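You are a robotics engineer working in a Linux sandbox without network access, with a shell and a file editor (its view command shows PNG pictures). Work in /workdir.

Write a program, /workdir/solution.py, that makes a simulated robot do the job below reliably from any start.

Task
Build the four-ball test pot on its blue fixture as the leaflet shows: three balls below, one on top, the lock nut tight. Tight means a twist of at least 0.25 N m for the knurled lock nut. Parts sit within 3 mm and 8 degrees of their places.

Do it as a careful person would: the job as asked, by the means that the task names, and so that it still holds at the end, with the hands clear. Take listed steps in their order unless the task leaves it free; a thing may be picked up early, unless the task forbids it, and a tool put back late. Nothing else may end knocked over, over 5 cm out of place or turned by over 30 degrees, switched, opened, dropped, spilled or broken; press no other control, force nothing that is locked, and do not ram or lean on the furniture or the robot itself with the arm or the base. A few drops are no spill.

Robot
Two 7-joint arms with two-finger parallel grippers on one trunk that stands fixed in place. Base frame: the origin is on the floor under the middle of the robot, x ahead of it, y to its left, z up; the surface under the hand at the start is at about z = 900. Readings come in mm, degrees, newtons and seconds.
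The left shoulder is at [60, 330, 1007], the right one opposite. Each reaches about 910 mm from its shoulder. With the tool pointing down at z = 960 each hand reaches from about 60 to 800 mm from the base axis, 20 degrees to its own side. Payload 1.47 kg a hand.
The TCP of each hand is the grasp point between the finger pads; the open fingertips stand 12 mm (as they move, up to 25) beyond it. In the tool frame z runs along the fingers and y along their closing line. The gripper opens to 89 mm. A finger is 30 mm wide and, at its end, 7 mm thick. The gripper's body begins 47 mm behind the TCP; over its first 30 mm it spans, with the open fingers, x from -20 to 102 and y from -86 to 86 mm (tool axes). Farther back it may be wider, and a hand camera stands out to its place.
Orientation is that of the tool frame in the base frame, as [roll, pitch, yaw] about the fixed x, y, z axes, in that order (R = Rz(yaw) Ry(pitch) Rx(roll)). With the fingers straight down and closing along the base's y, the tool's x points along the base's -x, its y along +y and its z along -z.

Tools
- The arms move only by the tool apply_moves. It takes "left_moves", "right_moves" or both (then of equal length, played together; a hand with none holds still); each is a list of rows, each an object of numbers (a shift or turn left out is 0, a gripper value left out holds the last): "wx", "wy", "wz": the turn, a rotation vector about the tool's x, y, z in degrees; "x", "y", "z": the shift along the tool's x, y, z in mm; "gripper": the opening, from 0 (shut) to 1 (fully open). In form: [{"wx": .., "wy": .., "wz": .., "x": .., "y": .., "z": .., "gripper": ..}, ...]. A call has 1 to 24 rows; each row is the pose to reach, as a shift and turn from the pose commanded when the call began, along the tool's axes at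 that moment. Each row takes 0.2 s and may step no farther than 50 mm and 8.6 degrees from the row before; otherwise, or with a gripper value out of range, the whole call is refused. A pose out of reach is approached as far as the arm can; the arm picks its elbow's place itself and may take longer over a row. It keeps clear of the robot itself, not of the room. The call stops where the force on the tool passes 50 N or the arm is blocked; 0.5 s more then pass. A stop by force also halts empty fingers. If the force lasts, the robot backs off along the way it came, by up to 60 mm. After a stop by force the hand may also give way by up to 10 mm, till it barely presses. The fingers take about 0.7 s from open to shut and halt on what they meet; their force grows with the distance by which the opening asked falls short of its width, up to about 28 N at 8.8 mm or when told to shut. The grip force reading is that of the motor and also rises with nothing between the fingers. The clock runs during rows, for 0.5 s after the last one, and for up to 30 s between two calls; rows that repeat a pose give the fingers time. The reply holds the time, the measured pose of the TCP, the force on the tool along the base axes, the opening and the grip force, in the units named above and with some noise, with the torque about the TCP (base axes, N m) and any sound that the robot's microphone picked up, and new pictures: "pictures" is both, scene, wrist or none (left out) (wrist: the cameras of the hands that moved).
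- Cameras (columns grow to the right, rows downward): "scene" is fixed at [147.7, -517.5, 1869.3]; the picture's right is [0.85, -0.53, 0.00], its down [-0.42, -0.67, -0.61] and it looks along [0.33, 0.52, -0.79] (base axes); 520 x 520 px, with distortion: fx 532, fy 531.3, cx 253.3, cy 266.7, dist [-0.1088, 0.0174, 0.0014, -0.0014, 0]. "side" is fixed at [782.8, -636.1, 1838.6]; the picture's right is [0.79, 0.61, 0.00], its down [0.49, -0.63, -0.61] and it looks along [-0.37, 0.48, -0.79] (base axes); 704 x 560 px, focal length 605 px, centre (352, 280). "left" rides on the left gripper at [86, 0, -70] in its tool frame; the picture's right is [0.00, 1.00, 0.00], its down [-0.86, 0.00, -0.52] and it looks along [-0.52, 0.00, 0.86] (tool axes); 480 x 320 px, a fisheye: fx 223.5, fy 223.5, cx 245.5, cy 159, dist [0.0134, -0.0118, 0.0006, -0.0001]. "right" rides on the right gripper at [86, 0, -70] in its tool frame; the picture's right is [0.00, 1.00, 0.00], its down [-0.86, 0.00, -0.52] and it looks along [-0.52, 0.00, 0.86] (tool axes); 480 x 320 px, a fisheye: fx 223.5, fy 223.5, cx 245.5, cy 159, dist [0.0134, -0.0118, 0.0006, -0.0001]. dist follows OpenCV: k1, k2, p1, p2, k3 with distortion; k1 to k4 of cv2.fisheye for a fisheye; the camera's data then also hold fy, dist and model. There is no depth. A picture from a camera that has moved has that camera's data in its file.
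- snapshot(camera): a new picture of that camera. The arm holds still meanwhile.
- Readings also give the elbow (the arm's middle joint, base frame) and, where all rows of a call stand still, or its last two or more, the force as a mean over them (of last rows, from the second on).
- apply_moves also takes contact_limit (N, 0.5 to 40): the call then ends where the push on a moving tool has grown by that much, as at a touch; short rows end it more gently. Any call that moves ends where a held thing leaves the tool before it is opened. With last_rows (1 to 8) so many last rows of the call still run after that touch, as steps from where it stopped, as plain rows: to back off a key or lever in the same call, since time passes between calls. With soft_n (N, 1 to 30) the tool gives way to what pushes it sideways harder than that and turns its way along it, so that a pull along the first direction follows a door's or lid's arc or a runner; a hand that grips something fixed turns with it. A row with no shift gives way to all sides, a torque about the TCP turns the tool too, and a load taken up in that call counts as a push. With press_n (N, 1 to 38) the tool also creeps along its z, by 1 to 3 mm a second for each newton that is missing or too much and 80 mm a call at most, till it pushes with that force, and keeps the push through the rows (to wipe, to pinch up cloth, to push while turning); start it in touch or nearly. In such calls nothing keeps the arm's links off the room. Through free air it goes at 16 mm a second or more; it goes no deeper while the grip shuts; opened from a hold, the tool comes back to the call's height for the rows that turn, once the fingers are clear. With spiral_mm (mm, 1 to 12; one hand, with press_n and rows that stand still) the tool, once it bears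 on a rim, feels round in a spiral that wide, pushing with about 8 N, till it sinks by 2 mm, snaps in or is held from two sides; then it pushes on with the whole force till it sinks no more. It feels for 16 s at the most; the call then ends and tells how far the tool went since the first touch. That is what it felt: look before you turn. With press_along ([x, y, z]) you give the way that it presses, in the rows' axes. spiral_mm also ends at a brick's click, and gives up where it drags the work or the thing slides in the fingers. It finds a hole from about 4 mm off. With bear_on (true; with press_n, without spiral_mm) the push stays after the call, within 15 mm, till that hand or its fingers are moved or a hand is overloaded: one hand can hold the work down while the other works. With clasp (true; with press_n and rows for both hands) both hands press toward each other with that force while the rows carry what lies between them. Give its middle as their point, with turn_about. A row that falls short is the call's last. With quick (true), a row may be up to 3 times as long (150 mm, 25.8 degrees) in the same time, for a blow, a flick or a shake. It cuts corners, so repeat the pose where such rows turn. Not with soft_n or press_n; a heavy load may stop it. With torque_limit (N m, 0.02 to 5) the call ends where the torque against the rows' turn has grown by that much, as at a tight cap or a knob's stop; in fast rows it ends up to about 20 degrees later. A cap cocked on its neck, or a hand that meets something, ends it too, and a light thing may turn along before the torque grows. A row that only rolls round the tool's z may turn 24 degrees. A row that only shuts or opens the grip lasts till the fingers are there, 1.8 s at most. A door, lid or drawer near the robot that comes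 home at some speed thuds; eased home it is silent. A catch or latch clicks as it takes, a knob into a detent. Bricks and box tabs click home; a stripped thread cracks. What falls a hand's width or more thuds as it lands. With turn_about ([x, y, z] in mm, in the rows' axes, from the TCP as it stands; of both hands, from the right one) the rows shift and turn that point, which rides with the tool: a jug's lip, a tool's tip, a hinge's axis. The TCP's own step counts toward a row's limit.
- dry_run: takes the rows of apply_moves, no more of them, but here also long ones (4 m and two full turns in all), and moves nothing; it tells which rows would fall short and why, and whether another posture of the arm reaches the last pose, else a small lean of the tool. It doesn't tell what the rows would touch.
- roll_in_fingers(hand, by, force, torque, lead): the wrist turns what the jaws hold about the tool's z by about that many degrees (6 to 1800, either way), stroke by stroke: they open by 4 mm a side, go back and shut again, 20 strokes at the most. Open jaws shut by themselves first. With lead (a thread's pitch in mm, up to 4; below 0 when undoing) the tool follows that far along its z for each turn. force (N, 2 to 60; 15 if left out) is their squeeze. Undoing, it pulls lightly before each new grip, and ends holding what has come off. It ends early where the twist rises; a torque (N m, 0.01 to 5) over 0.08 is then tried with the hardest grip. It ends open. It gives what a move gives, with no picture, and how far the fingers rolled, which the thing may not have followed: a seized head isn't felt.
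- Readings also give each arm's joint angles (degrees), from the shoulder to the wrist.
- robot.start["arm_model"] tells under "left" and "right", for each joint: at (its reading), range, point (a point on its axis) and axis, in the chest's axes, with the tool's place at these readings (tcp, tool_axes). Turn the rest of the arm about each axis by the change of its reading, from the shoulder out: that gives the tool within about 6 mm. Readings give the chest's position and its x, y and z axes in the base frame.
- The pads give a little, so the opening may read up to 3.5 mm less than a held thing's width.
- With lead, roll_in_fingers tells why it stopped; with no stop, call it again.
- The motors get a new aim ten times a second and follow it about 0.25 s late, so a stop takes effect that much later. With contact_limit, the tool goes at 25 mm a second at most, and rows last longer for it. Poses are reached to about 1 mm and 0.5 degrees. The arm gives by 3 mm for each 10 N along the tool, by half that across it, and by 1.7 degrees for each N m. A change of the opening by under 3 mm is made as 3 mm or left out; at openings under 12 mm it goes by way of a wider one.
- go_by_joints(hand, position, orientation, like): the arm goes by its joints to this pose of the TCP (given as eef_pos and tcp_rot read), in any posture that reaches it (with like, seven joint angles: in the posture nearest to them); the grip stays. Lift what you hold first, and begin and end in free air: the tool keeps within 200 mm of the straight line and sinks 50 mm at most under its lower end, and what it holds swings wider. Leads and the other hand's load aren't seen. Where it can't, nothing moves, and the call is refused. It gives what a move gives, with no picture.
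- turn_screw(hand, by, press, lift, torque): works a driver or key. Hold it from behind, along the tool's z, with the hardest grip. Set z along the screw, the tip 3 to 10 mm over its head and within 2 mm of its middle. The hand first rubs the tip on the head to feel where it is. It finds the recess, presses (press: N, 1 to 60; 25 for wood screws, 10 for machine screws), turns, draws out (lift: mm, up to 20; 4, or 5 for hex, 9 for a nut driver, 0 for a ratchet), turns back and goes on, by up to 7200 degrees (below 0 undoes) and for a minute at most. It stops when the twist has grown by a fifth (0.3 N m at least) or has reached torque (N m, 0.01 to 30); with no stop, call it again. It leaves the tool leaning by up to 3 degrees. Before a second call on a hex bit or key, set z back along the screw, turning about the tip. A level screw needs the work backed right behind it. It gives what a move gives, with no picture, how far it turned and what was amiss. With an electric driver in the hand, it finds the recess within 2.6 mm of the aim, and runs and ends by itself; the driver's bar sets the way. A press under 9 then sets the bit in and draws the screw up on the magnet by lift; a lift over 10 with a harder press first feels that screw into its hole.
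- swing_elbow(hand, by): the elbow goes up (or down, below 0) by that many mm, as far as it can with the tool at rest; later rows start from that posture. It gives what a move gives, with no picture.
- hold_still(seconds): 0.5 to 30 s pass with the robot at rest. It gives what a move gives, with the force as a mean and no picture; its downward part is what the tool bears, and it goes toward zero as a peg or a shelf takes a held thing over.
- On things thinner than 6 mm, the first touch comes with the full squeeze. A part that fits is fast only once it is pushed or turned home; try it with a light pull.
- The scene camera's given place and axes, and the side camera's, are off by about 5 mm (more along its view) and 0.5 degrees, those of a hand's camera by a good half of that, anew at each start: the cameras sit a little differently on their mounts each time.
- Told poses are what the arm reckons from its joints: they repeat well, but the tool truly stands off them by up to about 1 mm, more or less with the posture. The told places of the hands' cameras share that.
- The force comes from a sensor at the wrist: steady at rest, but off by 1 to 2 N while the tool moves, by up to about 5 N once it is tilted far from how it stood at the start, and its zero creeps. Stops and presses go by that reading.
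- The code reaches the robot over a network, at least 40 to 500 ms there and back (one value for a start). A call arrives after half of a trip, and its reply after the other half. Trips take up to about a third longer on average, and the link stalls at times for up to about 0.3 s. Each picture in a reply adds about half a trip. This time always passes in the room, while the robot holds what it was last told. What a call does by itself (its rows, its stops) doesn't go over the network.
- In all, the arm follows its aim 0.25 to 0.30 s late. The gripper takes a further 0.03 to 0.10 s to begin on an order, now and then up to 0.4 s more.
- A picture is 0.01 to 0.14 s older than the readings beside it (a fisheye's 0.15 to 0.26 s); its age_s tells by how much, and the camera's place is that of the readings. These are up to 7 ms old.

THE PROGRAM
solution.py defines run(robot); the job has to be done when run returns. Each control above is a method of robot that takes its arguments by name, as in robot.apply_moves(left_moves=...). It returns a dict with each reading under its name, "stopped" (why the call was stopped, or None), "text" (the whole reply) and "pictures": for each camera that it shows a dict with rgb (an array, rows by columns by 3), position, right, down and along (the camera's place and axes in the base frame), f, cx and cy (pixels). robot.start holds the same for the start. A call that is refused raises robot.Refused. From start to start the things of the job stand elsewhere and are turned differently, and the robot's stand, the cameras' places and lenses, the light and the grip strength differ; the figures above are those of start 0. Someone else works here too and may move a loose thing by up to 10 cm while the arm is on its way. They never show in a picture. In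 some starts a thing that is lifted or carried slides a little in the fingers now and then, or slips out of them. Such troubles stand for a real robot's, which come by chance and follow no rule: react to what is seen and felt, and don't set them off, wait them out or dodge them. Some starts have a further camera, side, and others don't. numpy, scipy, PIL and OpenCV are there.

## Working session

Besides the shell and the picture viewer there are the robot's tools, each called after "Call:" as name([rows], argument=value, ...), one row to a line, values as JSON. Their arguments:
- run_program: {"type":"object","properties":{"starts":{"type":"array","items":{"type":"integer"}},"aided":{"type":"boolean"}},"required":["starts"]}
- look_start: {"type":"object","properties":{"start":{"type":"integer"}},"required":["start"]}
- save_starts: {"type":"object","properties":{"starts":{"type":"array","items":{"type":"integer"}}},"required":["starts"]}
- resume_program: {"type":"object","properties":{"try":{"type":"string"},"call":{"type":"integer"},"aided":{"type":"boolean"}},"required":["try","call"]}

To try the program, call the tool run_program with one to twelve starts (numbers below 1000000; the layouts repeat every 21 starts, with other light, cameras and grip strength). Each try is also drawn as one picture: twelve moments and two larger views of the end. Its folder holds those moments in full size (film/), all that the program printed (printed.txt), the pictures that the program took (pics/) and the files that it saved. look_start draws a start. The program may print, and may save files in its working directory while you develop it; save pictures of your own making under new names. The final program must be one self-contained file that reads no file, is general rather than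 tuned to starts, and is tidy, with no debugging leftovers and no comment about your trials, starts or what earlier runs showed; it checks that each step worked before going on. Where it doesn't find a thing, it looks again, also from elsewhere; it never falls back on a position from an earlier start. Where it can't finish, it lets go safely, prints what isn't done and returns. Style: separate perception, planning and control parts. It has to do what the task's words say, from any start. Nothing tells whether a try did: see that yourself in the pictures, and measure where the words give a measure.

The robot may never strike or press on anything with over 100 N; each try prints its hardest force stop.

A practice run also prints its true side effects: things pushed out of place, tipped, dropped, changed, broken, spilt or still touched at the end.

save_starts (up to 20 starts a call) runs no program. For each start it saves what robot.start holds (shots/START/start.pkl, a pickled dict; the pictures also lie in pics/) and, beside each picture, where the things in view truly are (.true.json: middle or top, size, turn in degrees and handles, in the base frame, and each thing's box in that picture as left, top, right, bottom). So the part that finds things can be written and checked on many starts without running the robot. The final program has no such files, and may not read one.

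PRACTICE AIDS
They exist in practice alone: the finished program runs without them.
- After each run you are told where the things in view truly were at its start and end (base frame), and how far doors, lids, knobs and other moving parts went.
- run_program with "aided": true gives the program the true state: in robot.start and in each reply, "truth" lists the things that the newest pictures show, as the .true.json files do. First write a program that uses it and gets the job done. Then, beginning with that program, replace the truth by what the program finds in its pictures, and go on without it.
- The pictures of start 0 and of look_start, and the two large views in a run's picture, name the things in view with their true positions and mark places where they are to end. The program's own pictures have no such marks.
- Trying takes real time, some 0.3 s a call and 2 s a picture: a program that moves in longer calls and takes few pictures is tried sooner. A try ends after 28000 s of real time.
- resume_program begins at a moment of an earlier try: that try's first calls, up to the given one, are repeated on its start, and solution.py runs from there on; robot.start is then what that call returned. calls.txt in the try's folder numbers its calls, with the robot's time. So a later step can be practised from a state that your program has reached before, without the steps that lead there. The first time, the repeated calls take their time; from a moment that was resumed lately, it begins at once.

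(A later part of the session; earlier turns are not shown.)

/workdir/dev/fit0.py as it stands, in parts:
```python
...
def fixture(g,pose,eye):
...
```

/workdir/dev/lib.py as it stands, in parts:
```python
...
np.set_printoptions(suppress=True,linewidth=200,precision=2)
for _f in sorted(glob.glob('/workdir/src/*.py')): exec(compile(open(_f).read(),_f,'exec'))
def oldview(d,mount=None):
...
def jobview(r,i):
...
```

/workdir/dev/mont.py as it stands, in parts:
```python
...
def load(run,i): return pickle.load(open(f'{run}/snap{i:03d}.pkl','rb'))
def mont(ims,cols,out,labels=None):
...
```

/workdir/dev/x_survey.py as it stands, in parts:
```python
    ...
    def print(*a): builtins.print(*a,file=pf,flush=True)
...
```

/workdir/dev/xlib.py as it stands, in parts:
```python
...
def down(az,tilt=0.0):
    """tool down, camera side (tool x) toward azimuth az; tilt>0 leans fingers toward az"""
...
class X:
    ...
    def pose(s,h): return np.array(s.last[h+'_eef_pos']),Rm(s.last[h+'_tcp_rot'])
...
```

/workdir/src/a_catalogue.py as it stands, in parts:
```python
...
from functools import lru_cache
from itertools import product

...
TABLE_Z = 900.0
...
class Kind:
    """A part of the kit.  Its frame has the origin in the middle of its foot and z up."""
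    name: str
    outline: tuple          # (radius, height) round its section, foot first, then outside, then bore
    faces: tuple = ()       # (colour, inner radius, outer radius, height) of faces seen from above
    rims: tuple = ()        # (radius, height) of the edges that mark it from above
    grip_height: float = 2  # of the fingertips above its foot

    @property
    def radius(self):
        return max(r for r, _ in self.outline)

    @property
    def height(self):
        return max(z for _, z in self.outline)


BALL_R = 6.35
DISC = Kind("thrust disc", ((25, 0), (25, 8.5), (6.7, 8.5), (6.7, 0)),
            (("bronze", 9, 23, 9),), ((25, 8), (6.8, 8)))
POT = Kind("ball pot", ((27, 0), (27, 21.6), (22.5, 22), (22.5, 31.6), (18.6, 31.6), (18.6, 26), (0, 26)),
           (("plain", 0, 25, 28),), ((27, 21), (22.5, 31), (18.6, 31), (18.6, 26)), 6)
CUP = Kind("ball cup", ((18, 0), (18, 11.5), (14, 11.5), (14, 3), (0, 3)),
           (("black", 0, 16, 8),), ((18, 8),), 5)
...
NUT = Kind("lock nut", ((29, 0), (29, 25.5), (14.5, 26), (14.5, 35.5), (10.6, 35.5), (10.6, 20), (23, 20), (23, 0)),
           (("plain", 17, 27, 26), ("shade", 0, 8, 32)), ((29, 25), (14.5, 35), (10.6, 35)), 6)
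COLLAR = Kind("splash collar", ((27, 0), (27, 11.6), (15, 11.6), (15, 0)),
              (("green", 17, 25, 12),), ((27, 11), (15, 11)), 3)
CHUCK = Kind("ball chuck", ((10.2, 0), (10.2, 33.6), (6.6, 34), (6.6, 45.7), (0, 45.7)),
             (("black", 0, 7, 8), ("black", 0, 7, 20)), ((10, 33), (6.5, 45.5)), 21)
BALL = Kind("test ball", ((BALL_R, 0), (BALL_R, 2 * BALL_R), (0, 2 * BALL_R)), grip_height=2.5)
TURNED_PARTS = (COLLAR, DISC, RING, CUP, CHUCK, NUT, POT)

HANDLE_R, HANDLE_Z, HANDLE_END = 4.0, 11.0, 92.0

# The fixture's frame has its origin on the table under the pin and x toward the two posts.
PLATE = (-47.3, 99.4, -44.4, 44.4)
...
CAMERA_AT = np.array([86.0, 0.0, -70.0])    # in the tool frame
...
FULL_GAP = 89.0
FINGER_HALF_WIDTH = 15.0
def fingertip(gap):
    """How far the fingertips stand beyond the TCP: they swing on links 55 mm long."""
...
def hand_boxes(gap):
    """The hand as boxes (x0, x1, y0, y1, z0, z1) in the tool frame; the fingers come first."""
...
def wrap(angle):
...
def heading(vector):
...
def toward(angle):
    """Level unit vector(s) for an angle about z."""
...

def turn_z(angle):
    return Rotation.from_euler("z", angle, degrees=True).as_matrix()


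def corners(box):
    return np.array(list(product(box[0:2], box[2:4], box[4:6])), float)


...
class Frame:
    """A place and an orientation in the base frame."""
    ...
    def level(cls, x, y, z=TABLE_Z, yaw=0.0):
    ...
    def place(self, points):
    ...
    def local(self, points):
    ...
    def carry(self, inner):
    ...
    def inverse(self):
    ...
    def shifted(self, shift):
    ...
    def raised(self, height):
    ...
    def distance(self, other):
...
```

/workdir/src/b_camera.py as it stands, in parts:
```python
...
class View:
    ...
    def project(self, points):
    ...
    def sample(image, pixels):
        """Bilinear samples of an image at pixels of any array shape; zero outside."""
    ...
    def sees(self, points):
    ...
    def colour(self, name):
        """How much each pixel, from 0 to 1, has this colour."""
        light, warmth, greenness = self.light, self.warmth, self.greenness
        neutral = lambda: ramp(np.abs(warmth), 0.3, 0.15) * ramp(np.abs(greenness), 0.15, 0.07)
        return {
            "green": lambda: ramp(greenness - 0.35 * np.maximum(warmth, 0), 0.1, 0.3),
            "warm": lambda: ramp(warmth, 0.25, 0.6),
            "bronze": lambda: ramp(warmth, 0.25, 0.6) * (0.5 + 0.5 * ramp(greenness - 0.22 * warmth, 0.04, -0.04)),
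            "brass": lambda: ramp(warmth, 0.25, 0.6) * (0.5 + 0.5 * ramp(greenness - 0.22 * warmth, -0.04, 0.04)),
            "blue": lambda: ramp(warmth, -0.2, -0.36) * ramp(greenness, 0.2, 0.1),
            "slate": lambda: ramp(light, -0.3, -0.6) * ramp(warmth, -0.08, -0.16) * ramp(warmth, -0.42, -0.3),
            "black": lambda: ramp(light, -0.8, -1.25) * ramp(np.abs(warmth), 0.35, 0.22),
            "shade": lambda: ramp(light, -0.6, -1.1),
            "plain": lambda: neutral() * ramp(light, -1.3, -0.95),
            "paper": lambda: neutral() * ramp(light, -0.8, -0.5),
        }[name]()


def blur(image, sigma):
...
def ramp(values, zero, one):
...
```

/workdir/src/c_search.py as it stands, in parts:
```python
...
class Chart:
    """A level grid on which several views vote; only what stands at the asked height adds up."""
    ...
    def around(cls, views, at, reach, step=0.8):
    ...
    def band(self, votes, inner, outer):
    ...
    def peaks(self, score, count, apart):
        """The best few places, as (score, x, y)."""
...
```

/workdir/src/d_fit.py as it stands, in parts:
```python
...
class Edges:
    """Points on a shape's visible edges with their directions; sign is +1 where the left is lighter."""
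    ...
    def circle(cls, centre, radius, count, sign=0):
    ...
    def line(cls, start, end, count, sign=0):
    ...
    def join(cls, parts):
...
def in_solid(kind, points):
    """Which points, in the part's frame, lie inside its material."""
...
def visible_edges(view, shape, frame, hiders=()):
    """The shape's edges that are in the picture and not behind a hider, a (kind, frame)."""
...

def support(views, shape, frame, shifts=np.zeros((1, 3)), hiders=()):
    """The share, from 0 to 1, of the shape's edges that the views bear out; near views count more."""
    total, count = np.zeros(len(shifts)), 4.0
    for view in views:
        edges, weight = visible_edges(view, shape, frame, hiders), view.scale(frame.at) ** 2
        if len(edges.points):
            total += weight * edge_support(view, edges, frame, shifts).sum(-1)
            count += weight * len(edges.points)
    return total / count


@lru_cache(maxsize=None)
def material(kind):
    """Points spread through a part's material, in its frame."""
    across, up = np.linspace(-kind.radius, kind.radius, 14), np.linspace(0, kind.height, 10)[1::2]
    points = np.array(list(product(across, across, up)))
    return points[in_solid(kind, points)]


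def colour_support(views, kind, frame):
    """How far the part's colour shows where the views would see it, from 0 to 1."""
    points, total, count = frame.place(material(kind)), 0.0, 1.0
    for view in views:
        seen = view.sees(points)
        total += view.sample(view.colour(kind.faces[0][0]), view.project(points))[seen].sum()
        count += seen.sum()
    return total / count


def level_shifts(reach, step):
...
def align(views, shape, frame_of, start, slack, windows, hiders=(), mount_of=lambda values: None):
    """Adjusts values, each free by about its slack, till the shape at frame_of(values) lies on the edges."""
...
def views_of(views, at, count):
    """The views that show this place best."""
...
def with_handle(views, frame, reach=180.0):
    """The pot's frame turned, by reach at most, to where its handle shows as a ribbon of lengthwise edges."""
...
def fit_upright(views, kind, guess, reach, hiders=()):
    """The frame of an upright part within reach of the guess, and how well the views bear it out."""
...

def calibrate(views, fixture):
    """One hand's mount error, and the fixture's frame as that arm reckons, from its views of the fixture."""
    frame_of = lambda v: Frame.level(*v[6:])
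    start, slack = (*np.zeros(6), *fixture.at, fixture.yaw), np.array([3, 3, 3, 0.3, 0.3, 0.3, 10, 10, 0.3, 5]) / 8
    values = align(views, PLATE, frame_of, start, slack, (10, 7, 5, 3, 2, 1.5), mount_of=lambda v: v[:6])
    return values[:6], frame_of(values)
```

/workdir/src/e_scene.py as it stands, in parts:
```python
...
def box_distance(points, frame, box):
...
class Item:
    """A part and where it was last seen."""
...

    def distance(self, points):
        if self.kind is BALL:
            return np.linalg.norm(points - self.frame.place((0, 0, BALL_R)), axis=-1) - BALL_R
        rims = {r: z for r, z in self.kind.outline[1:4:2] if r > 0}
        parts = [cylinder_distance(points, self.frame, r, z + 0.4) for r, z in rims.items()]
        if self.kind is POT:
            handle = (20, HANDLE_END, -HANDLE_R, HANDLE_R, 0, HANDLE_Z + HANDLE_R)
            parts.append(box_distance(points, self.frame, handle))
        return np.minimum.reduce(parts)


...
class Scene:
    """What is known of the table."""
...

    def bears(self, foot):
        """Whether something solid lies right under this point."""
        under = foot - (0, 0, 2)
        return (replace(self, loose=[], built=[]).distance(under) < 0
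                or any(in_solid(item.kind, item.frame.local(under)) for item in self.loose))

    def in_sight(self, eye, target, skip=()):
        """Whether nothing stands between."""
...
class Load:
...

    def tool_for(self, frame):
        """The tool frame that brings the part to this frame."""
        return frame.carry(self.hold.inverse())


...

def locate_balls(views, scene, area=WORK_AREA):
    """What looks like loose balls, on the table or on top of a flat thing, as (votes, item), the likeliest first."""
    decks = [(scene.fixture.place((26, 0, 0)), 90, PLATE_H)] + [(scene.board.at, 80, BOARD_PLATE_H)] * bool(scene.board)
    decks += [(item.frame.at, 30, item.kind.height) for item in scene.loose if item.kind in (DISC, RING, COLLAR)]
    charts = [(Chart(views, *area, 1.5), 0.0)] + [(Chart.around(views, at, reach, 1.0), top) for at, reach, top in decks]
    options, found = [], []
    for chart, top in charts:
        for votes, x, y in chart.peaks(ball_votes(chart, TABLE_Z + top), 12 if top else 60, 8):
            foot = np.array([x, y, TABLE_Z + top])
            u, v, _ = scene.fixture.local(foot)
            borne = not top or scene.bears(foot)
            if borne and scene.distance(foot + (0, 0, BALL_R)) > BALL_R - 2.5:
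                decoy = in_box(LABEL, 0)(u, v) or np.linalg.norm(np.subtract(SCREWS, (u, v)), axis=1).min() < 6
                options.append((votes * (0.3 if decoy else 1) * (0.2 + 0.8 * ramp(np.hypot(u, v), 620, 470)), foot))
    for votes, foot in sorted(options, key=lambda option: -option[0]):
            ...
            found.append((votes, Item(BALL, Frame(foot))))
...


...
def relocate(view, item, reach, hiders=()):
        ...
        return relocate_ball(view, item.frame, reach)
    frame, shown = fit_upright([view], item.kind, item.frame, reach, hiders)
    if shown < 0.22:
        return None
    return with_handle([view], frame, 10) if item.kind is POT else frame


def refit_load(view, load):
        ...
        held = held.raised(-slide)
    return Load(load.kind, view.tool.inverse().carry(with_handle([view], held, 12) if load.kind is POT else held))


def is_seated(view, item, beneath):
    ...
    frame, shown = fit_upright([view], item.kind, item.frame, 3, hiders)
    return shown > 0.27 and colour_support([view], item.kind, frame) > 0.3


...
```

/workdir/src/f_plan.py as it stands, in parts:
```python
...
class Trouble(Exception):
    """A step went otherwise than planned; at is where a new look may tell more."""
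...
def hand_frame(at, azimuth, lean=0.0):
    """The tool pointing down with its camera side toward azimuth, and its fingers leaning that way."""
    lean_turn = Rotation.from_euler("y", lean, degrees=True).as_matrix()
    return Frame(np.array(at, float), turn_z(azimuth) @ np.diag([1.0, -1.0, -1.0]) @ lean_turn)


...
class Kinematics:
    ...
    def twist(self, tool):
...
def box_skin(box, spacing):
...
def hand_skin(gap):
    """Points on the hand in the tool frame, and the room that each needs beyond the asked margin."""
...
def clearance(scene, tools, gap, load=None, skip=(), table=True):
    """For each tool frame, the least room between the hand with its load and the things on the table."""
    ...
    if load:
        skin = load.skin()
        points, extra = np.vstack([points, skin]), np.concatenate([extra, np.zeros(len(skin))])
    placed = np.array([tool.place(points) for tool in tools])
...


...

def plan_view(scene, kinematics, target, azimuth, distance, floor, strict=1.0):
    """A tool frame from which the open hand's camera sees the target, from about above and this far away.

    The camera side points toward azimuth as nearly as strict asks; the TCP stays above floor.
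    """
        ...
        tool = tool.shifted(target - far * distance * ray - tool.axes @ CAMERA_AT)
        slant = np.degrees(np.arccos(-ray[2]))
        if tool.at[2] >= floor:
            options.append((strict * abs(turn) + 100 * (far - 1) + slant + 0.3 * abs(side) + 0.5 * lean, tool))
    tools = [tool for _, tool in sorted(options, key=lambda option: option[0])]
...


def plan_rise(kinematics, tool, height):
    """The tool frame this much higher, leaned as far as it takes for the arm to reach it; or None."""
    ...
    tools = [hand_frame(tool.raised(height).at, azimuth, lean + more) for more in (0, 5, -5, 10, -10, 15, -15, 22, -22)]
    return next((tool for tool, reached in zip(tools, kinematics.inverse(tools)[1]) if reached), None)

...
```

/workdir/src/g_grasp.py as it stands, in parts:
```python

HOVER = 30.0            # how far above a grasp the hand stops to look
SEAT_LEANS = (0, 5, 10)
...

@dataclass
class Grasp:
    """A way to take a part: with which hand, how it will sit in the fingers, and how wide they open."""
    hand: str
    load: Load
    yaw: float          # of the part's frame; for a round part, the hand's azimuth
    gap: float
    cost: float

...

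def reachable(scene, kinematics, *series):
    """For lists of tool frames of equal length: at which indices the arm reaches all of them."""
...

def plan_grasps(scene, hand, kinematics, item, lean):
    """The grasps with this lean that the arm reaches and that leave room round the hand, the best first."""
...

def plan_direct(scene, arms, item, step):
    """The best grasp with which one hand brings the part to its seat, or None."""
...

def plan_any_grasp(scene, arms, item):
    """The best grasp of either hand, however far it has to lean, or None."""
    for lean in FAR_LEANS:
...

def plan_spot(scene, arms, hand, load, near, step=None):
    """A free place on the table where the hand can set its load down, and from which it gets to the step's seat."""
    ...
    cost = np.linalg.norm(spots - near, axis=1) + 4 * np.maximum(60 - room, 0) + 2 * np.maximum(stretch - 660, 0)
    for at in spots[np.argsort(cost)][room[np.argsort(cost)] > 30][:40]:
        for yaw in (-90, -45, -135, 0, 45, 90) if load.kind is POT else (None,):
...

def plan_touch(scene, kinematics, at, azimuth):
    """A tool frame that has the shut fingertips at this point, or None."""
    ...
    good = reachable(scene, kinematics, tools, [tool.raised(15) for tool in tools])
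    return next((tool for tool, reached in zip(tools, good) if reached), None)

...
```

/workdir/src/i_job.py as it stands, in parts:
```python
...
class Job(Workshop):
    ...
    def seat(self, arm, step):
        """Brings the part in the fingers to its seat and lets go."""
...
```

View /workdir/v/b.png

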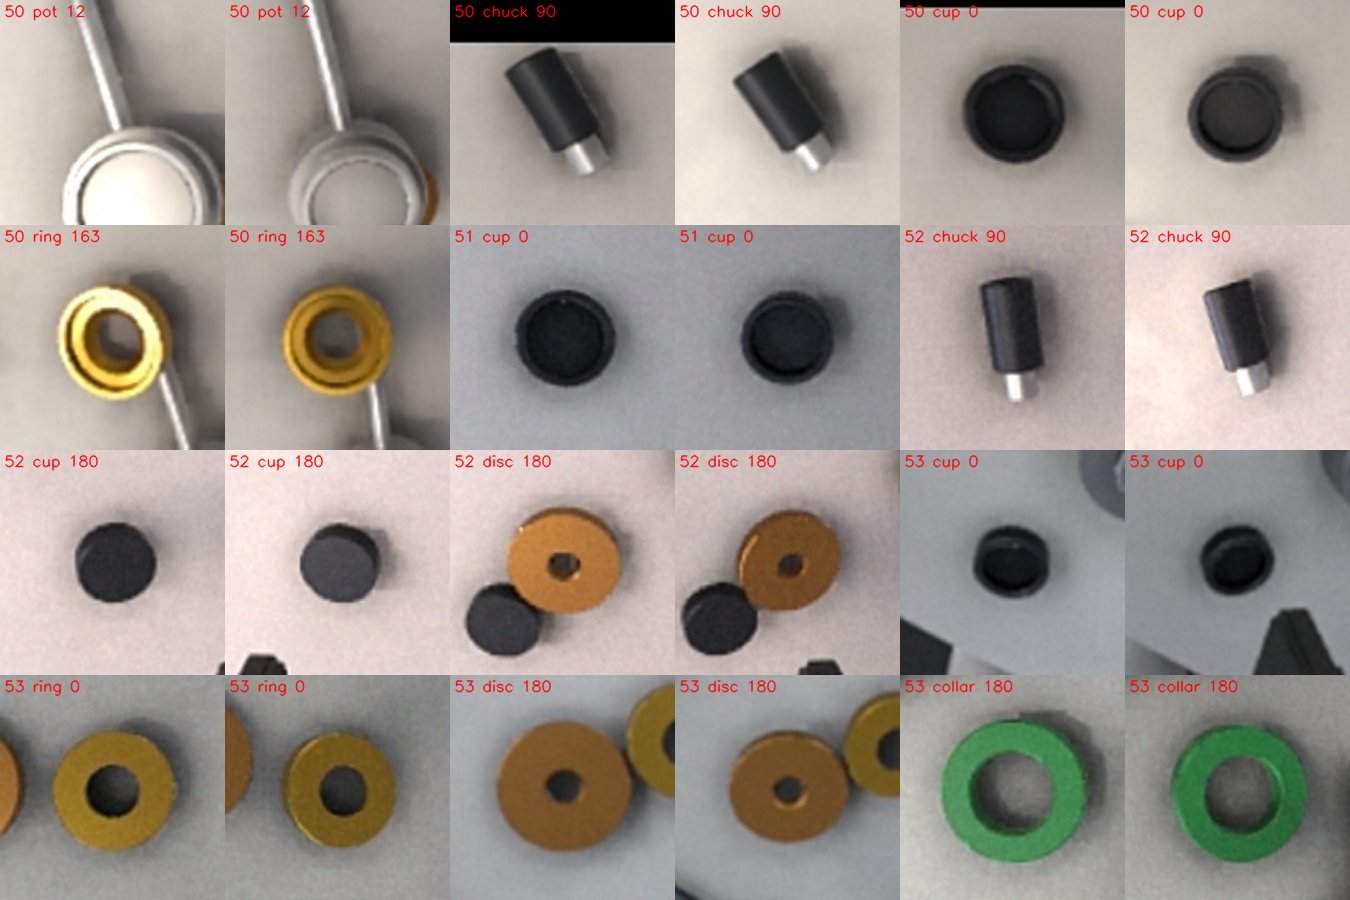

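```bash
cd /workdir; python3 - <<'E'
def sub(p,a,b,n=1):
    p='/workdir/src/'+p; s=open(p).read(); assert s.count(a)>=1,(p,a); open(p,'w').write(s.replace(a,b))
sub('d_fit.py','''def support(views, shape, frame, shifts=np.zeros((1, 3)), hiders=()):
    """The share, from 0 to 1, of the shape's edges that the views bear out; near views count more."""''','''def support(views, shape, frame, shifts=np.zeros((1, 3)), hiders=(), doubt=0):
    """The share, from 0 to 1, of the shape's edges that the views bear out; near views count more.

    doubt is a number of points that count as not borne out: it favours a frame that explains more edges.
    """''')
sub('d_fit.py','''            count += weight * len(edges.points)
''','''        count += weight * (len(edges.points) + doubt)
''')
sub('d_fit.py','''def calibrate(''','''def attitudes(step=12.0):
    """Orientations that point a part's axis in all directions, about step degrees apart."""
    return [turn_z(azimuth) @ Rotation.from_euler("y", tilt, degrees=True).as_matrix()
            for tilt in np.linspace(0, 180, 2 * round(90 / step) + 1)
            for azimuth in np.linspace(0, 360, max(round(360 * np.sin(np.radians(tilt)) / step), 1), endpoint=False)]


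def fit_freely(views, kind, guess, hiders=()):
    """The frame near the guess, in any attitude, at which the part lies on the edges."""
    middle = np.array([0, 0, kind.height / 2])

    def frame_of(values):
        axes = guess.axes @ Rotation.from_rotvec((*values[3:], 0), degrees=True).as_matrix()
        return Frame(guess.place(middle) + values[:3] - axes @ middle, axes)

    return frame_of(align(views, kind, frame_of, np.zeros(5), np.array([2, 2, 1, 5, 5]), (3.0, 2.0, 1.5), hiders))


def calibrate(''')
sub('e_scene.py','''    def bears(self, foot):
        """Whether something solid lies right under this point."""
        under = foot - (0, 0, 2)
        return (replace(self, loose=[], built=[]).distance(under) < 0
                or any(in_solid(item.kind, item.frame.local(under)) for item in self.loose))
''','''    def is_solid(self, points):
        """Which points lie in the material of a thing on the table."""
        parts = [in_solid(item.kind, item.frame.local(points)) for item in self.loose + self.built]
        parts += [box_distance(points, item.frame, HANDLE) < 0 for item in self.loose + self.built if item.kind is POT]
        return np.any(parts + [replace(self, loose=[], built=[]).distance(points) < 0], axis=0)

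    def relief(self, chart):
        """The height of the topmost surface over each cell of a chart."""
        heights = np.full(chart.shape, TABLE_Z)
        for z in TABLE_Z + np.arange(1, 120, 2.0):
            heights[self.is_solid(chart.points(z))] = z + 1
        return heights

    def hiders(self, at):
        """The parts near this place, as they may hide a thing there."""
        return [(item.kind, item.frame) for item in self.loose + self.built if item.kind is not BALL and item.distance(at) < 45]
''')
sub('e_scene.py','scene.bears(foot)','scene.is_solid(foot - (0, 0, 2))')
sub('e_scene.py','''            handle = (20, HANDLE_END, -HANDLE_R, HANDLE_R, 0, HANDLE_Z + HANDLE_R)
            parts.append(box_distance(points, self.frame, handle))''','''            parts.append(box_distance(points, self.frame, HANDLE))''')
sub('a_catalogue.py','''HANDLE_R, HANDLE_Z, HANDLE_END = 4.0, 11.0, 92.0
''','''HANDLE_R, HANDLE_Z, HANDLE_END = 4.0, 11.0, 92.0
HANDLE = (20, HANDLE_END, -HANDLE_R, HANDLE_R, HANDLE_Z - HANDLE_R, HANDLE_Z + HANDLE_R)
''')
sub('b_camera.py','''            "plain": lambda''','''            "steel": lambda: neutral() * ramp(blur(self.mottle, 3), 0.01, 0.035),
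            "plain": lambda''')
sub('e_scene.py','''def locate_balls(''','''def spot_fallen(views, scene, kind, area):
    """Places where the part's colour shows and no known thing accounts for it, as (votes, middle)."""
    chart, spots = Chart(views, *area, 4.0), []
    for z in TABLE_Z + np.array([10, 24, 44, 64, 84]):
        points = chart.points(z)
        room = scene.distance(points)
        votes = chart.band(chart.colour(kind.colour, z) * (room > 2), 0, kind.radius + 2)
        spots += [(score, np.array([x, y, z])) for score, x, y in chart.peaks(votes * (z < TABLE_Z + 30 or room < 25), 4, 20)]
    best = []
    for score, at in sorted(spots, key=lambda spot: -spot[0]):
        if score > 0.1 and all(np.linalg.norm((at - other)[:2]) > 18 for other in best):
            best.append(at)
    return best[:4]


def fit_fallen(views, scene, kind, near):
    """The part resting in any attitude about this place, as (score, frame)."""
    chart, shifts, guesses = Chart.around(views, near, 64, 2.0), level_shifts(16, 2.0), []
    relief, hiders = scene.relief(chart), scene.hiders(near)
    skin = np.vstack([Edges.circle((0, 0, z), r, 20).points for r, z in kind.outline])
    for axes in attitudes():
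        frame = Frame(near - axes[:, 2] * kind.height / 2, axes)
        points = frame.place(skin) + shifts[:, None]
        rows, cols = np.moveaxis(np.round((points[..., :2] - chart.low) / chart.step).astype(int), -1, 0)
        resting = shifts + np.outer((relief[rows, cols] - points[..., 2]).max(1), (0, 0, 1))
        shown = support(views, kind, frame, resting, doubt=60)
        guesses.append((shown.max(), frame.shifted(resting[np.argmax(shown)])))
    frames = [fit_freely(views, kind, frame, hiders) for _, frame in sorted(guesses, key=lambda guess: -guess[0])[:10]]
    return max(((likeness(views, scene, kind, frame), frame) for frame in frames), key=lambda fit: fit[0])


def likeness(views, scene, kind, frame):
    """How well the views bear out a part at this frame, by its edges and its colour."""
    edges = support(views, kind, frame, hiders=scene.hiders(frame.at), doubt=60)[0]
    return float(edges * np.sqrt(colour_support(views, kind, frame)) * (1 - scene.is_solid(frame.place(material(kind))).mean()) ** 2)


def locate_balls(''')
sub('d_fit.py','view.colour(kind.faces[0][0])','view.colour(kind.colour)')
sub('a_catalogue.py','''    @property
    def height(self):''','''    @property
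    def colour(self):
        return self.faces[0][0].replace("plain", "steel")

    @property
    def height(self):''')
E
cat > dev/t_fall.py <<'E'
from lib import *
import state
K={k.name:k for k in TURNED_PARTS}
def getscene(f):
    d=pickle.load(open(f,'rb')); fr=lambda f:None if f is None else Frame(*f); KK={**K,BALL.name:BALL}
    return Scene(fr(d['fixture']),fr(d['leaflet']),fr(d['board']),[Item(KK[n],fr(f)) for n,f in d['loose']],[Item(KK[n],fr(f)) for n,f in d['built']])
def cases(pat):
    for r in sorted(glob.glob(f'runs/{pat}')):
        for c in pickle.load(open(r+'/cases.pkl','rb')):
            if c['truth']: yield r,c,[jobview(r,i)[0] for i in range(*c['snaps'])],getscene(f"{r}/state{c['call']}.pkl")
def draw(v,kind,f,at=None):
    im=zoom(np.pad(v.rgb.astype(np.uint8),((60,60),(60,60),(0,0))),2.5)
    for p in v.project(f.place(visible_edges(v,kind,f).points)): cv2.circle(im,tuple(((p+60.5)*2.5).astype(int)),1,(255,0,0),-1)
    u,w=((np.clip(v.project(f.place((0,0,kind.height/2)) if at is None else at),0,(479,319))+60)*2.5).astype(int); return im[w-110:w+110,u-110:u+110]
if __name__=='__main__':
    ims=[];lab=[]
    for r,c,V,sc in cases(sys.argv[1]):
        kind=K[c['kind']]; t=c['truth']; t0=time.time(); tc=np.array(t['centre'],float)
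        if len(sys.argv)>2 and sys.argv[2] not in kind.name: continue
        sp=spot_fallen(V,sc,kind,(c['at'][:2]-190,c['at'][:2]+190)); o=[];best=None
        for at in sp:
            near=views_of(V,at,3); s,f=fit_fallen(near,sc,kind,at); mid=f.place((0,0,kind.height/2))
            o.append(f"[d{np.linalg.norm((at-tc)[:2]):.0f} s{s:.2f} e{np.linalg.norm(mid-tc):.1f} T{f.tilt:.0f}]")
            if best is None or s>best[0]: best=(s,f,near)
        print(r[-2:],kind.name,'T',t['tilt'],' '.join(o),f'{time.time()-t0:.0f}s',flush=True)
        if best: ims.append(draw(best[2][0],kind,best[1])); lab.append(f"{r[-2:]} {t['tilt']} {best[1].tilt:.0f}")
    mont(ims,7,'v/b.png',lab)
E
python3 dev/t_fall.py '021_*'
```

```text
50 ball pot T 12 [d33 s0.32 e33.4 T15] [d13 s0.30 e32.4 T13] [d9 s0.12 e19.7 T82] [d51 s0.24 e38.0 T37] 24s
50 lock nut T 0 [d0 s0.37 e1.3 T2] [d20 s0.21 e8.0 T15] [d20 s0.19 e9.1 T19] [d20 s0.38 e1.5 T1] 27s
50 ball chuck T 90 [d6 s0.22 e2.2 T88] [d25 s0.21 e11.9 T90] [d17 s0.22 e2.1 T88] [d18 s0.24 e2.1 T89] 16s
50 ball cup T 0 [d2 s0.39 e1.9 T171] [d152 s0.22 e155.6 T118] [d18 s0.33 e1.1 T158] [d19 s0.26 e3.6 T10] 15s
50 clamp ring T 163 [d7 s0.33 e0.9 T161] [d13 s0.34 e1.3 T155] [d24 s0.16 e7.5 T158] [d21 s0.31 e3.0 T152] 22s
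50 splash collar T 0 [d2 s0.45 e1.0 T176] [d19 s0.45 e0.9 T175] [d18 s0.45 e0.9 T175] [d21 s0.45 e1.1 T173] 20s
51 ball pot T 0 [d34 s0.29 e33.2 T2] [d11 s0.21 e27.5 T18] [d159 s0.15 e163.3 T11] [d27 s0.27 e32.8 T3] 24s
51 lock nut T 0 [d2 s0.29 e1.2 T1] [d19 s0.21 e4.1 T13] [d21 s0.24 e2.3 T7] [d23 s0.15 e9.6 T18] 26s
51 ball chuck T 0 [d3 s0.26 e0.8 T1] [d205 s0.19 e220.4 T135] [d184 s0.05 e190.9 T76] [d139 s0.05 e141.0 T63] 14s
51 ball cup T 0 [d3 s0.39 e1.2 T176] [d18 s0.24 e3.1 T9] [d18 s0.23 e6.0 T2] [d22 s0.20 e5.6 T20] 15s
51 thrust disc T 0 [d1 s0.45 e1.2 T178] [d20 s0.46 e1.3 T179] [d21 s0.46 e1.3 T179] [d19 s0.21 e15.7 T41] 16s
52 ball chuck T 90 [d6 s0.26 e1.3 T89] [d175 s0.09 e172.4 T104] [d25 s0.21 e12.0 T90] [d17 s0.26 e1.1 T89] 14s
52 ball cup T 180 [d4 s0.38 e2.8 T154] [d17 s0.38 e1.1 T176] [d21 s0.31 e1.6 T149] [d25 s0.25 e4.9 T144] 14s
52 thrust disc T 180 [d4 s0.41 e0.4 T179] [d16 s0.41 e0.4 T179] [d19 s0.41 e0.8 T179] [d24 s0.41 e0.8 T179] 16s
53 ball pot T 0 [d32 s0.34 e33.0 T4] [d13 s0.24 e29.2 T9] [d41 s0.27 e34.8 T12] [d23 s0.21 e30.9 T27] 21s
53 lock nut T 0 [d1 s0.35 e0.5 T1] [d19 s0.18 e7.8 T19] [d20 s0.24 e4.3 T12] [d21 s0.30 e1.2 T3] 25s
53 ball chuck T 0 [d2 s0.27 e1.6 T1] [d192 s0.11 e204.8 T62] [d102 s0.04 e105.4 T106] [d105 s0.05 e106.5 T105] 11s
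53 ball cup T 0 [d6 s0.39 e0.7 T172] [d16 s0.39 e1.2 T173] [d16 s0.39 e1.2 T173] [d25 s0.23 e11.2 T41] 14s
53 clamp ring T 0 [d1 s0.50 e0.9 T2] [d61 s0.13 e57.0 T9] [d21 s0.22 e13.5 T147] [d19 s0.25 e11.2 T161] 16s
53 thrust disc T 180 [d2 s0.45 e2.0 T10] [d26 s0.15 e16.8 T41] [d21 s0.43 e1.3 T2] [d19 s0.44 e1.5 T170] 16s
53 splash collar T 180 [d1 s0.42 e1.5 T174] [d23 s0.23 e4.4 T163] [d19 s0.41 e1.0 T173] [d21 s0.41 e1.2 T173] 18s
```

```bash
cd /workdir; python3 - <<'E'
def sub(p,a,b,n=1):
    p='/workdir/src/'+p; s=open(p).read(); assert s.count(a)>=1,(p,a); open(p,'w').write(s.replace(a,b))
def cut(p,a,b,new):
    p='/workdir/src/'+p; s=open(p).read(); i=s.index(a); j=s.index(b,i) if b else len(s); open(p,'w').write(s[:i]+new+s[j:])
sub('a_catalogue.py','''def corners(box):''','''def turn_y(angle):
    return Rotation.from_euler("y", angle, degrees=True).as_matrix()


def corners(box):''')
sub('d_fit.py','Rotation.from_euler("y", tilt, degrees=True).as_matrix()','turn_y(tilt)')
sub('f_plan.py','''    lean_turn = Rotation.from_euler("y", lean, degrees=True).as_matrix()
    return Frame(np.array(at, float), turn_z(azimuth) @ np.diag([1.0, -1.0, -1.0]) @ lean_turn)''','''    return Frame(np.array(at, float), turn_z(azimuth) @ np.diag([1.0, -1.0, -1.0]) @ turn_y(lean))''')
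sub('a_catalogue.py','''def turn_z(angle):
    return Rotation.from_euler("z", angle, degrees=True).as_matrix()''','''def turn_z(angle):
    cos, sin = np.cos(np.radians(angle)), np.sin(np.radians(angle))
    return np.array([[cos, -sin, 0], [sin, cos, 0], [0, 0, 1]])''')
sub('a_catalogue.py','''    return Rotation.from_euler("y", angle, degrees=True).as_matrix()''','''    cos, sin = np.cos(np.radians(angle)), np.sin(np.radians(angle))
    return np.array([[cos, 0, sin], [0, 1, 0], [-sin, 0, cos]])''')
sub('d_fit.py','''def colour_support(''','''@lru_cache(maxsize=None)
def skin(kind, handle=True):
    """Points on a part's surface that mark its extent, in its frame."""
    points = [Edges.circle((0, 0, z), r, 20).points for r, z in kind.outline]
    if kind is POT and handle:
        points += [corners((x, x, *HANDLE[2:]))[:4] for x in np.linspace(*HANDLE[:2], 9)]
    return np.vstack(points)


def colour_support(''')
sub('e_scene.py','''    skin = np.vstack([Edges.circle((0, 0, z), r, 20).points for r, z in kind.outline])
''','')
sub('e_scene.py','points = frame.place(skin) + shifts','points = frame.place(skin(kind, False)) + shifts')
cut('e_scene.py','''@dataclass
class Load:''','    def tool_for','''@dataclass
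class Load:
    """A part in the fingers; hold is its frame in the tool frame, and lean is the hand's when it sets it down."""
    kind: Kind
    hold: Frame
    lean: float

''')
sub('e_scene.py','return Load(load.kind, view.tool.inverse().carry(with_handle([view], held, 12) if load.kind is POT else held))','return replace(load, hold=view.tool.inverse().carry(with_handle([view], held, 12) if load.kind is POT else held))')
sub('f_plan.py','''        skin = load.skin()
        points, extra = np.vstack([points, skin]), np.concatenate([extra, np.zeros(len(skin))])''','''        held = load.hold.place(skin(load.kind))
        points, extra = np.vstack([points, held]), np.concatenate([extra, np.zeros(len(held))])''')
sub('f_plan.py','''def plan_view(scene, kinematics, target, azimuth, distance, floor, strict=1.0):
    """A tool frame from which the open hand's camera sees the target, from about above and this far away.
''','''def plan_view(scene, kinematics, target, azimuth, distance, floor, strict=1.0, slant=0.0):
    """A tool frame from which the open hand's camera sees the target, from about this far and this slant.
''')
sub('f_plan.py','''        slant = np.degrees(np.arccos(-ray[2]))
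''','''        askew = abs(np.degrees(np.arccos(-ray[2])) - slant)
''')
sub('f_plan.py','100 * (far - 1) + slant +','100 * (far - 1) + askew +')
sub('e_scene.py','''    def distance(self, points):
        if self.kind is BALL:''','''    @property
    def middle(self):
        return self.frame.place((0, 0, self.kind.height / 2))

    def distance(self, points):
        if self.kind is BALL:''')
sub('e_scene.py','points - self.frame.place((0, 0, BALL_R))','points - self.middle')
sub('e_scene.py','''    frames = [fit_freely(views, kind, frame, hiders) for _, frame in sorted(guesses, key=lambda guess: -guess[0])[:10]]
    return max(((likeness(views, scene, kind, frame), frame) for frame in frames), key=lambda fit: fit[0])
''','''    fits = [(1.15, fit_upright(views, kind, frame, 2, hiders)[0]) for _, frame in (guesses[0], guesses[-1])]
    fits += [(1.0, fit_freely(views, kind, frame, hiders)) for _, frame in sorted(guesses, key=lambda guess: -guess[0])[:10]]
    score, frame = max(((favour * likeness(views, scene, kind, frame), frame) for favour, frame in fits), key=lambda fit: fit[0])
    if frame.tilt > 90 and kind in (DISC, COLLAR, CUP):
        frame = turned_over(kind, frame)
    if kind is CUP and hollowness(views, frame) < 0.05:
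        frame = turned_over(kind, frame)
    return score, Item(kind, with_handle(views, frame) if kind is POT else frame)


def turned_over(kind, frame):
    return frame.carry(Frame(np.array([0, 0, kind.height]), turn_y(180)))


def hollowness(views, frame):
    """How much darker the cup's upper face is just inside its wall than on the wall and in the middle."""
    radii, dips = np.arange(4, 16.1, 0.5), []
    points = frame.place(toward(np.arange(0, 360, 10))[:, None] * radii[:, None] + (0, 0, CUP.height))
    for view in views:
        light = view.sample(view.light, view.project(points))
        light = ndimage.uniform_filter1d(light, 3, axis=0, mode="wrap")
        dip = np.minimum(light[:, radii < 7].mean(1), light[:, radii > 14].max(1)) - light[:, (radii > 7) & (radii <= 14)].min(1)
        dips.append(np.percentile(dip * view.sees(points).all(1), 75))
    return float(np.mean(dips))
''')
sub('e_scene.py','about this place, as (score, frame)','about this place, as (score, item)')
sub('e_scene.py','''    frame, shown = fit_upright([view], item.kind, item.frame, reach, hiders)
    if shown < 0.22:
        return None
    return with_handle([view], frame, 10) if item.kind is POT else frame
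''','''    frame, shown = fit_upright([view], item.kind, item.frame, reach, hiders)
    return frame if shown > 0.22 else None
''')
sub('e_scene.py','''    return shown > 0.27 and colour_support([view], item.kind, frame) > 0.3
''','''    swivel = wrap(with_handle([view], frame, 60).yaw - frame.yaw) if item.kind is POT else 0
    return shown > 0.27 and colour_support([view], item.kind, frame) > 0.25 and abs(swivel) < 6


def chuck_lean(view, seat):
    """The level vector toward which the seated chuck leans, as long as its lean in degrees."""
    frame_of = lambda lean: Frame(seat, Rotation.from_rotvec((-lean[1], lean[0], 0), degrees=True).as_matrix())
    hiders = [(NUT, Frame(seat - (0, 0, 25)))]
    rough = max(level_shifts(9, 1.0)[:, :2], key=lambda lean: support([view], CHUCK, frame_of(lean), hiders=hiders)[0])
    return align([view], CHUCK, frame_of, rough, 2.0, (2.0, 1.5), hiders)
''')

cut('g_grasp.py','HOVER = 30.0','def reachable','''HOVER = 30.0            # how far above a grasp the hand stops to look, at least
SEAT_LEANS = (0, 5, 10)
LEAST_LEAN, MOST_LEAN = -40, 50     # beyond these the camera or the hand's body meets the table


@dataclass
class Grasp:
    """A way to take a part: with which hand, how it will sit in the fingers, and how wide they open."""
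    hand: str
    load: Load
    axes: np.ndarray    # of the part's frame as it lies; a round part's are turned to suit the hand
    gap: float
    cost: float

    def tool(self, frame):
        return self.load.tool_for(Frame(frame.at, self.axes))

    def hover(self, frame):
        return self.tool(frame).raised(headroom(self.load, self.tool(frame)))


def fingertip_corners(gap):
    return corners((-FINGER_HALF_WIDTH, FINGER_HALF_WIDTH, 0, 0, fingertip(gap), fingertip(gap)))[::4]


def headroom(load, tool):
    """How far the fingers have to rise from this grip to be well clear of the part."""
    top, tips = tool.carry(load.hold).place(skin(load.kind, False)), tool.place(fingertip_corners(2 * load.kind.radius))
    return max(HOVER, top[:, 2].max() - tips[:, 2].min() + 12)


def planned_load(kind, lean, offset=0, spin=0, edge=None):
    """An upright part between leaning fingers; their ends cross its axis at the height edge, offset along their width.

    Without edge, their lowest corner is at the part's grip height.
    """
    if edge is None:
        edge = kind.grip_height + (FINGER_HALF_WIDTH + offset) * np.sin(np.radians(lean))
    tool = hand_frame((0, 0, 0), 0, lean)
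    tool = tool.shifted(np.array([0, 0, edge]) - tool.axes @ (offset, 0, fingertip(2 * kind.radius)))
    return Load(kind, tool.inverse().carry(Frame.level(0, 0, 0, spin)), lean)


def resting(load, at, azimuth):
    """The load's frame when a hand with this azimuth has set it down with its middle over this place."""
    item = Item(load.kind, hand_frame((0, 0, 0), azimuth, load.lean).carry(load.hold))
    return item.frame.shifted(at - (*item.middle[:2], item.frame.place(skin(load.kind))[:, 2].min()))


''')
cut('g_grasp.py','def plan_grasps','def plan_direct','''def room_for(scene, grasp, item):
    """The least room round the open hand on its way down to the part, and the same with the table aside."""
    tool, hover = grasp.tool(item.frame), grasp.hover(item.frame)
    skip = [item] * (item.kind is not POT)
    return (clearance(scene, [tool.raised(2), tool.raised(12), hover], grasp.gap, skip=skip).min(),
            clearance(scene, [tool.raised(2), hover], grasp.gap, skip=skip, table=False).min())


def times_failed(scene, tool):
    return sum(tool.distance(other) < 25 and abs(tool.axes[:, 1] @ other.axes[:, 1]) > 0.9 for other in scene.failures)


def plan_grasps(scene, hand, kinematics, item, lean):
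    """For an upright part: the grasps with this lean that the arm reaches and that leave room, the best first."""
    kind, outward, options = item.kind, kinematics.outward(item.frame.at), []
    azimuths = item.frame.yaw + np.array([0, 180, -20, 20, -40, 40, 160, 200, 140, 220]) if kind is POT else outward + np.arange(-135, 136, 15)
    for azimuth, offset, slack in product(azimuths, (0, -8, 8) if lean == 0 else (-9,), (18, 11)):
        yaw = item.frame.yaw if kind is POT else azimuth
        cost = 0.04 * abs(wrap(azimuth - outward)) + 0.08 * abs(wrap(azimuth - yaw)) + 0.6 * abs(offset) + (18 - slack)
        options.append(Grasp(hand, planned_load(kind, lean, offset, yaw - azimuth), turn_z(yaw), 2 * kind.radius + slack, cost))
    good = reachable(scene, kinematics, *([pose(grasp, item.frame) for grasp in options] for pose in (Grasp.tool, Grasp.hover)))
    grasps = []
    for grasp in compress(options, good):
        room, beside = room_for(scene, grasp, item)
        if room > 3:
            seen = scene.in_sight(grasp.hover(item.frame).place(CAMERA_AT), item.middle, [item])
            extra = 3 * max(9 - beside, 0) + 30 * (not seen) + 25 * times_failed(scene, grasp.tool(item.frame))
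            grasps.append(replace(grasp, cost=grasp.cost + extra))
    return sorted(grasps, key=lambda grasp: grasp.cost)


@lru_cache(maxsize=None)
def plan_holds(kind, lean, set_lean):
    """Ways to hold a part at this lean to its axis that let the hand set it down, as (cost, offset, edge)."""
    band = np.outer(np.arange(0.5, kind.outline[1][1], 0.5), (0, 0, 1)) if kind is not BALL else np.array([[0, 0, BALL_R]] * 24)
    tip, holds = fingertip(2 * kind.radius), []
    for offset, edge in product(np.arange(-12, 13, 3), np.arange(-1, kind.outline[1][1] + 2, 1.5)):
        load = replace(planned_load(kind, lean, offset, 0, edge), lean=set_lean)
        x, _, z = load.hold.place(band).T
        contact = 0.5 * np.sum((np.abs(x) < FINGER_HALF_WIDTH - 2) & (z < tip - 0.5 - 1.5 * (kind is BALL)) & (z > tip - 30))
        tool = load.tool_for(resting(load, np.zeros(3), 0))
        sunk = 1.5 - tool.place(fingertip_corners(2 * kind.radius))[:, 2].min()
        if contact >= 4 and sunk < 5 and tool.place(hand_skin(FULL_GAP)[0][-900:])[:, 2].min() > -2:
            holds.append((40 / min(contact, 16) + 3 * max(sunk, 0) + 0.2 * abs(offset), offset, edge))
    return sorted(holds)


def plan_any_grasp(scene, arms, item):
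    """The best grasp with which either hand can set a part down as nearly upright as it gets, or None.

    The fingers close along a level diameter; changing the hand's lean then turns the part about that line.
    """
    kind, axis, options = item.kind, item.frame.axes[:, 2], []
    ways = [(azimuth, lean) for azimuth in heading(axis) + np.arange(0, 360, 15) for lean in range(LEAST_LEAN, MOST_LEAN + 1, 5)
            if abs(axis @ toward(azimuth + 90)) < 0.12]
    tools = [hand_frame(item.middle, *way) for way in ways]
    tools = [tool.shifted(-15 * tool.axes[:, 2]) for tool in tools]
    for hand, kinematics in arms.items():
        good = reachable(scene, kinematics, tools, [tool.raised(HOVER + 10) for tool in tools])
        for (azimuth, lean), tool in compress(zip(ways, tools), good):
            tilt = np.degrees(np.arctan2(axis @ toward(azimuth), axis[2]))
            axes = turn_z(azimuth) @ turn_y(tilt)
            spin = heading(item.frame.axes[:, 0] @ axes) if kind is POT else 0
            effort = (0.15 * abs(lean) + 0.03 * abs(kinematics.twist(tool)) + 25 * times_failed(scene, tool)
                      + 0.02 * np.linalg.norm(tool.at - kinematics.shoulder))
            for rest, penalty in ((0, 0), (5, 6), (-5, 6), (10, 15), (-10, 15), (90, 80), (-90, 80)):
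                set_lean = wrap(5 * round(tilt / 5) + lean - rest)
                if LEAST_LEAN <= set_lean <= MOST_LEAN and abs(rest) < abs(tilt) + 15:
                    for cost, offset, edge in plan_holds(kind, wrap(set_lean + rest), set_lean):
                        options.append((cost + effort + penalty + 0.05 * abs(set_lean), hand, axes @ turn_z(spin),
                                        (tilt + lean, offset, spin, edge), set_lean))
    return first_with_room(scene, arms, item, sorted(options, key=lambda option: option[0]))


def first_with_room(scene, arms, item, options):
    """Of plan_any_grasp's options, the first that the arm reaches and that leaves the most room that can be had."""
    width = 2 * item.kind.radius
    for slack, margin in ((16, 3.0), (10, 2.5), (7, 1.2)):
        tips = hand_skin(round(width + slack))[0][:200]
        for first in range(0, len(options), 200):
            grasps = [Grasp(hand, replace(planned_load(item.kind, *hold), lean=lean), axes, width + slack, cost)
                      for cost, hand, axes, hold, lean in options[first:first + 200]]
            placed = np.array([grasp.tool(item.frame).place(tips) for grasp in grasps])
            room = np.minimum(scene.distance(placed, [item] * (item.kind is not POT)), placed[..., 2] - TABLE_Z + 1.5).min(1)
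            for grasp in compress(grasps, room > margin):
                tools = [grasp.tool(item.frame)], [grasp.hover(item.frame)]
                if room_for(scene, grasp, item)[0] > margin - 1 and reachable(scene, arms[grasp.hand], *tools)[0]:
                    return grasp
    return None


def plan_setting(scene, kinematics, load, frames, above):
    """The first of these frames of the load at which the hand can set it down, coming from so far above; or None."""
    tools = [load.tool_for(frame) for frame in frames]
    for frame, tool in compress(zip(frames, tools), reachable(scene, kinematics, tools, [tool.raised(above) for tool in tools])):
        if clearance(scene, [tool, tool.raised(above)], 2 * load.kind.radius + 12, load, table=False).min() > 8:
            return frame
    return None


def azimuths_at(kinematics, at):
    return [kinematics.outward(at) + turn for turn in sorted(range(-135, 136, 15), key=abs)]


def seat_setting(scene, kinematics, load, step, fixture):
    """plan_setting for a step's seat."""
    at = fixture.place(step.seat) + (0, 0, step.drop)
    frames = [Frame(at, turn_z(yaw)) for yaw in ([fixture.yaw] if step.kind is POT else azimuths_at(kinematics, at))]
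    return plan_setting(replace(scene, built=[], fixture=None), kinematics, load, frames, step.approach)


''')
cut('g_grasp.py','''def plan_any_grasp(scene, arms, item):
    """The best grasp of either''','def plan_spot','')
cut('g_grasp.py','    for at in spots[np.argsort','def plan_touch','''    fallback = None
    for at in spots[np.argsort(cost)][room[np.argsort(cost)] > 20][:60]:
        frames = [resting(load, at, azimuth) for azimuth in azimuths_at(arms[hand], at)]
        for some in (frames[i:i + 2] for i in range(0, len(frames), 2)) if load.kind is POT else (frames,):
            frame = plan_setting(scene, arms[hand], load, some, HOVER + 10)
            if frame:
                item, fallback = Item(load.kind, frame), fallback or frame
                if not step or frame.tilt > 3 or plan_direct(replace(scene, loose=scene.loose + [item]), arms, item, step):
                    return frame
    if not fallback:
        raise Trouble(f"no free place for the {load.kind.name}")
    return fallback


def plan_turning(scene, kinematics, item):
    """Tool frames (above, at) for upright fingers round a part on the fixture, or None."""
    load, at = planned_load(item.kind, 0), item.frame.at
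    frames = [Frame(at, turn_z(azimuth)) for azimuth in azimuths_at(kinematics, at)]
    frame = plan_setting(replace(scene, built=[], fixture=None), kinematics, load, frames, 0)
    above = frame and plan_rise(kinematics, load.tool_for(frame), headroom(load, load.tool_for(frame)))
    return (above, load.tool_for(frame)) if above else None


def plan_nudge(scene, kinematics, seat, way):
    """A tool frame that has the open fingers round the seated chuck's shoulder, closing about along this way; or None."""
    options = sorted(product((0, -15, 15, -30, 30, -45, 45), (90, -90), (0, 5, 10, 20, 30)), key=lambda o: abs(o[0]) + o[2])
    tools = [planned_load(CHUCK, lean).tool_for(Frame(seat + (0, 0, 4 - 0.2 * lean), turn_z(heading(way) + side + turn)))
             for turn, side, lean in options]
    return next(compress(tools, reachable(scene, kinematics, tools, [tool.raised(HOVER + 5) for tool in tools])), None)


''')
sub('g_grasp.py','next((tool for tool, reached in zip(tools, good) if reached), None)','next(compress(tools, good), None)')
sub('f_plan.py','next((tool for tool, reached in zip(tools, kinematics.inverse(tools)[1]) if reached), None)','next(compress(tools, kinematics.inverse(tools)[1]), None)')
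sub('a_catalogue.py','import product','import compress, product')
E
python3 - <<'E'
import sys; sys.path.insert(0,'/workdir/dev')
from lib import *
for g in (89,40,20): 
    print([len(box_skin(box, 5 if i < 2 else 10 if i < 8 else 24)) for i,box in enumerate(hand_boxes(g))])
E
```

```text
[90, 90, 66, 66, 44, 44, 102, 102, 36, 114, 44, 26, 24, 130]
[90, 90, 66, 66, 44, 44, 120, 120, 36, 114, 44, 26, 24, 130]
[90, 90, 66, 66, 44, 44, 106, 106, 36, 114, 44, 26, 24, 130]
```

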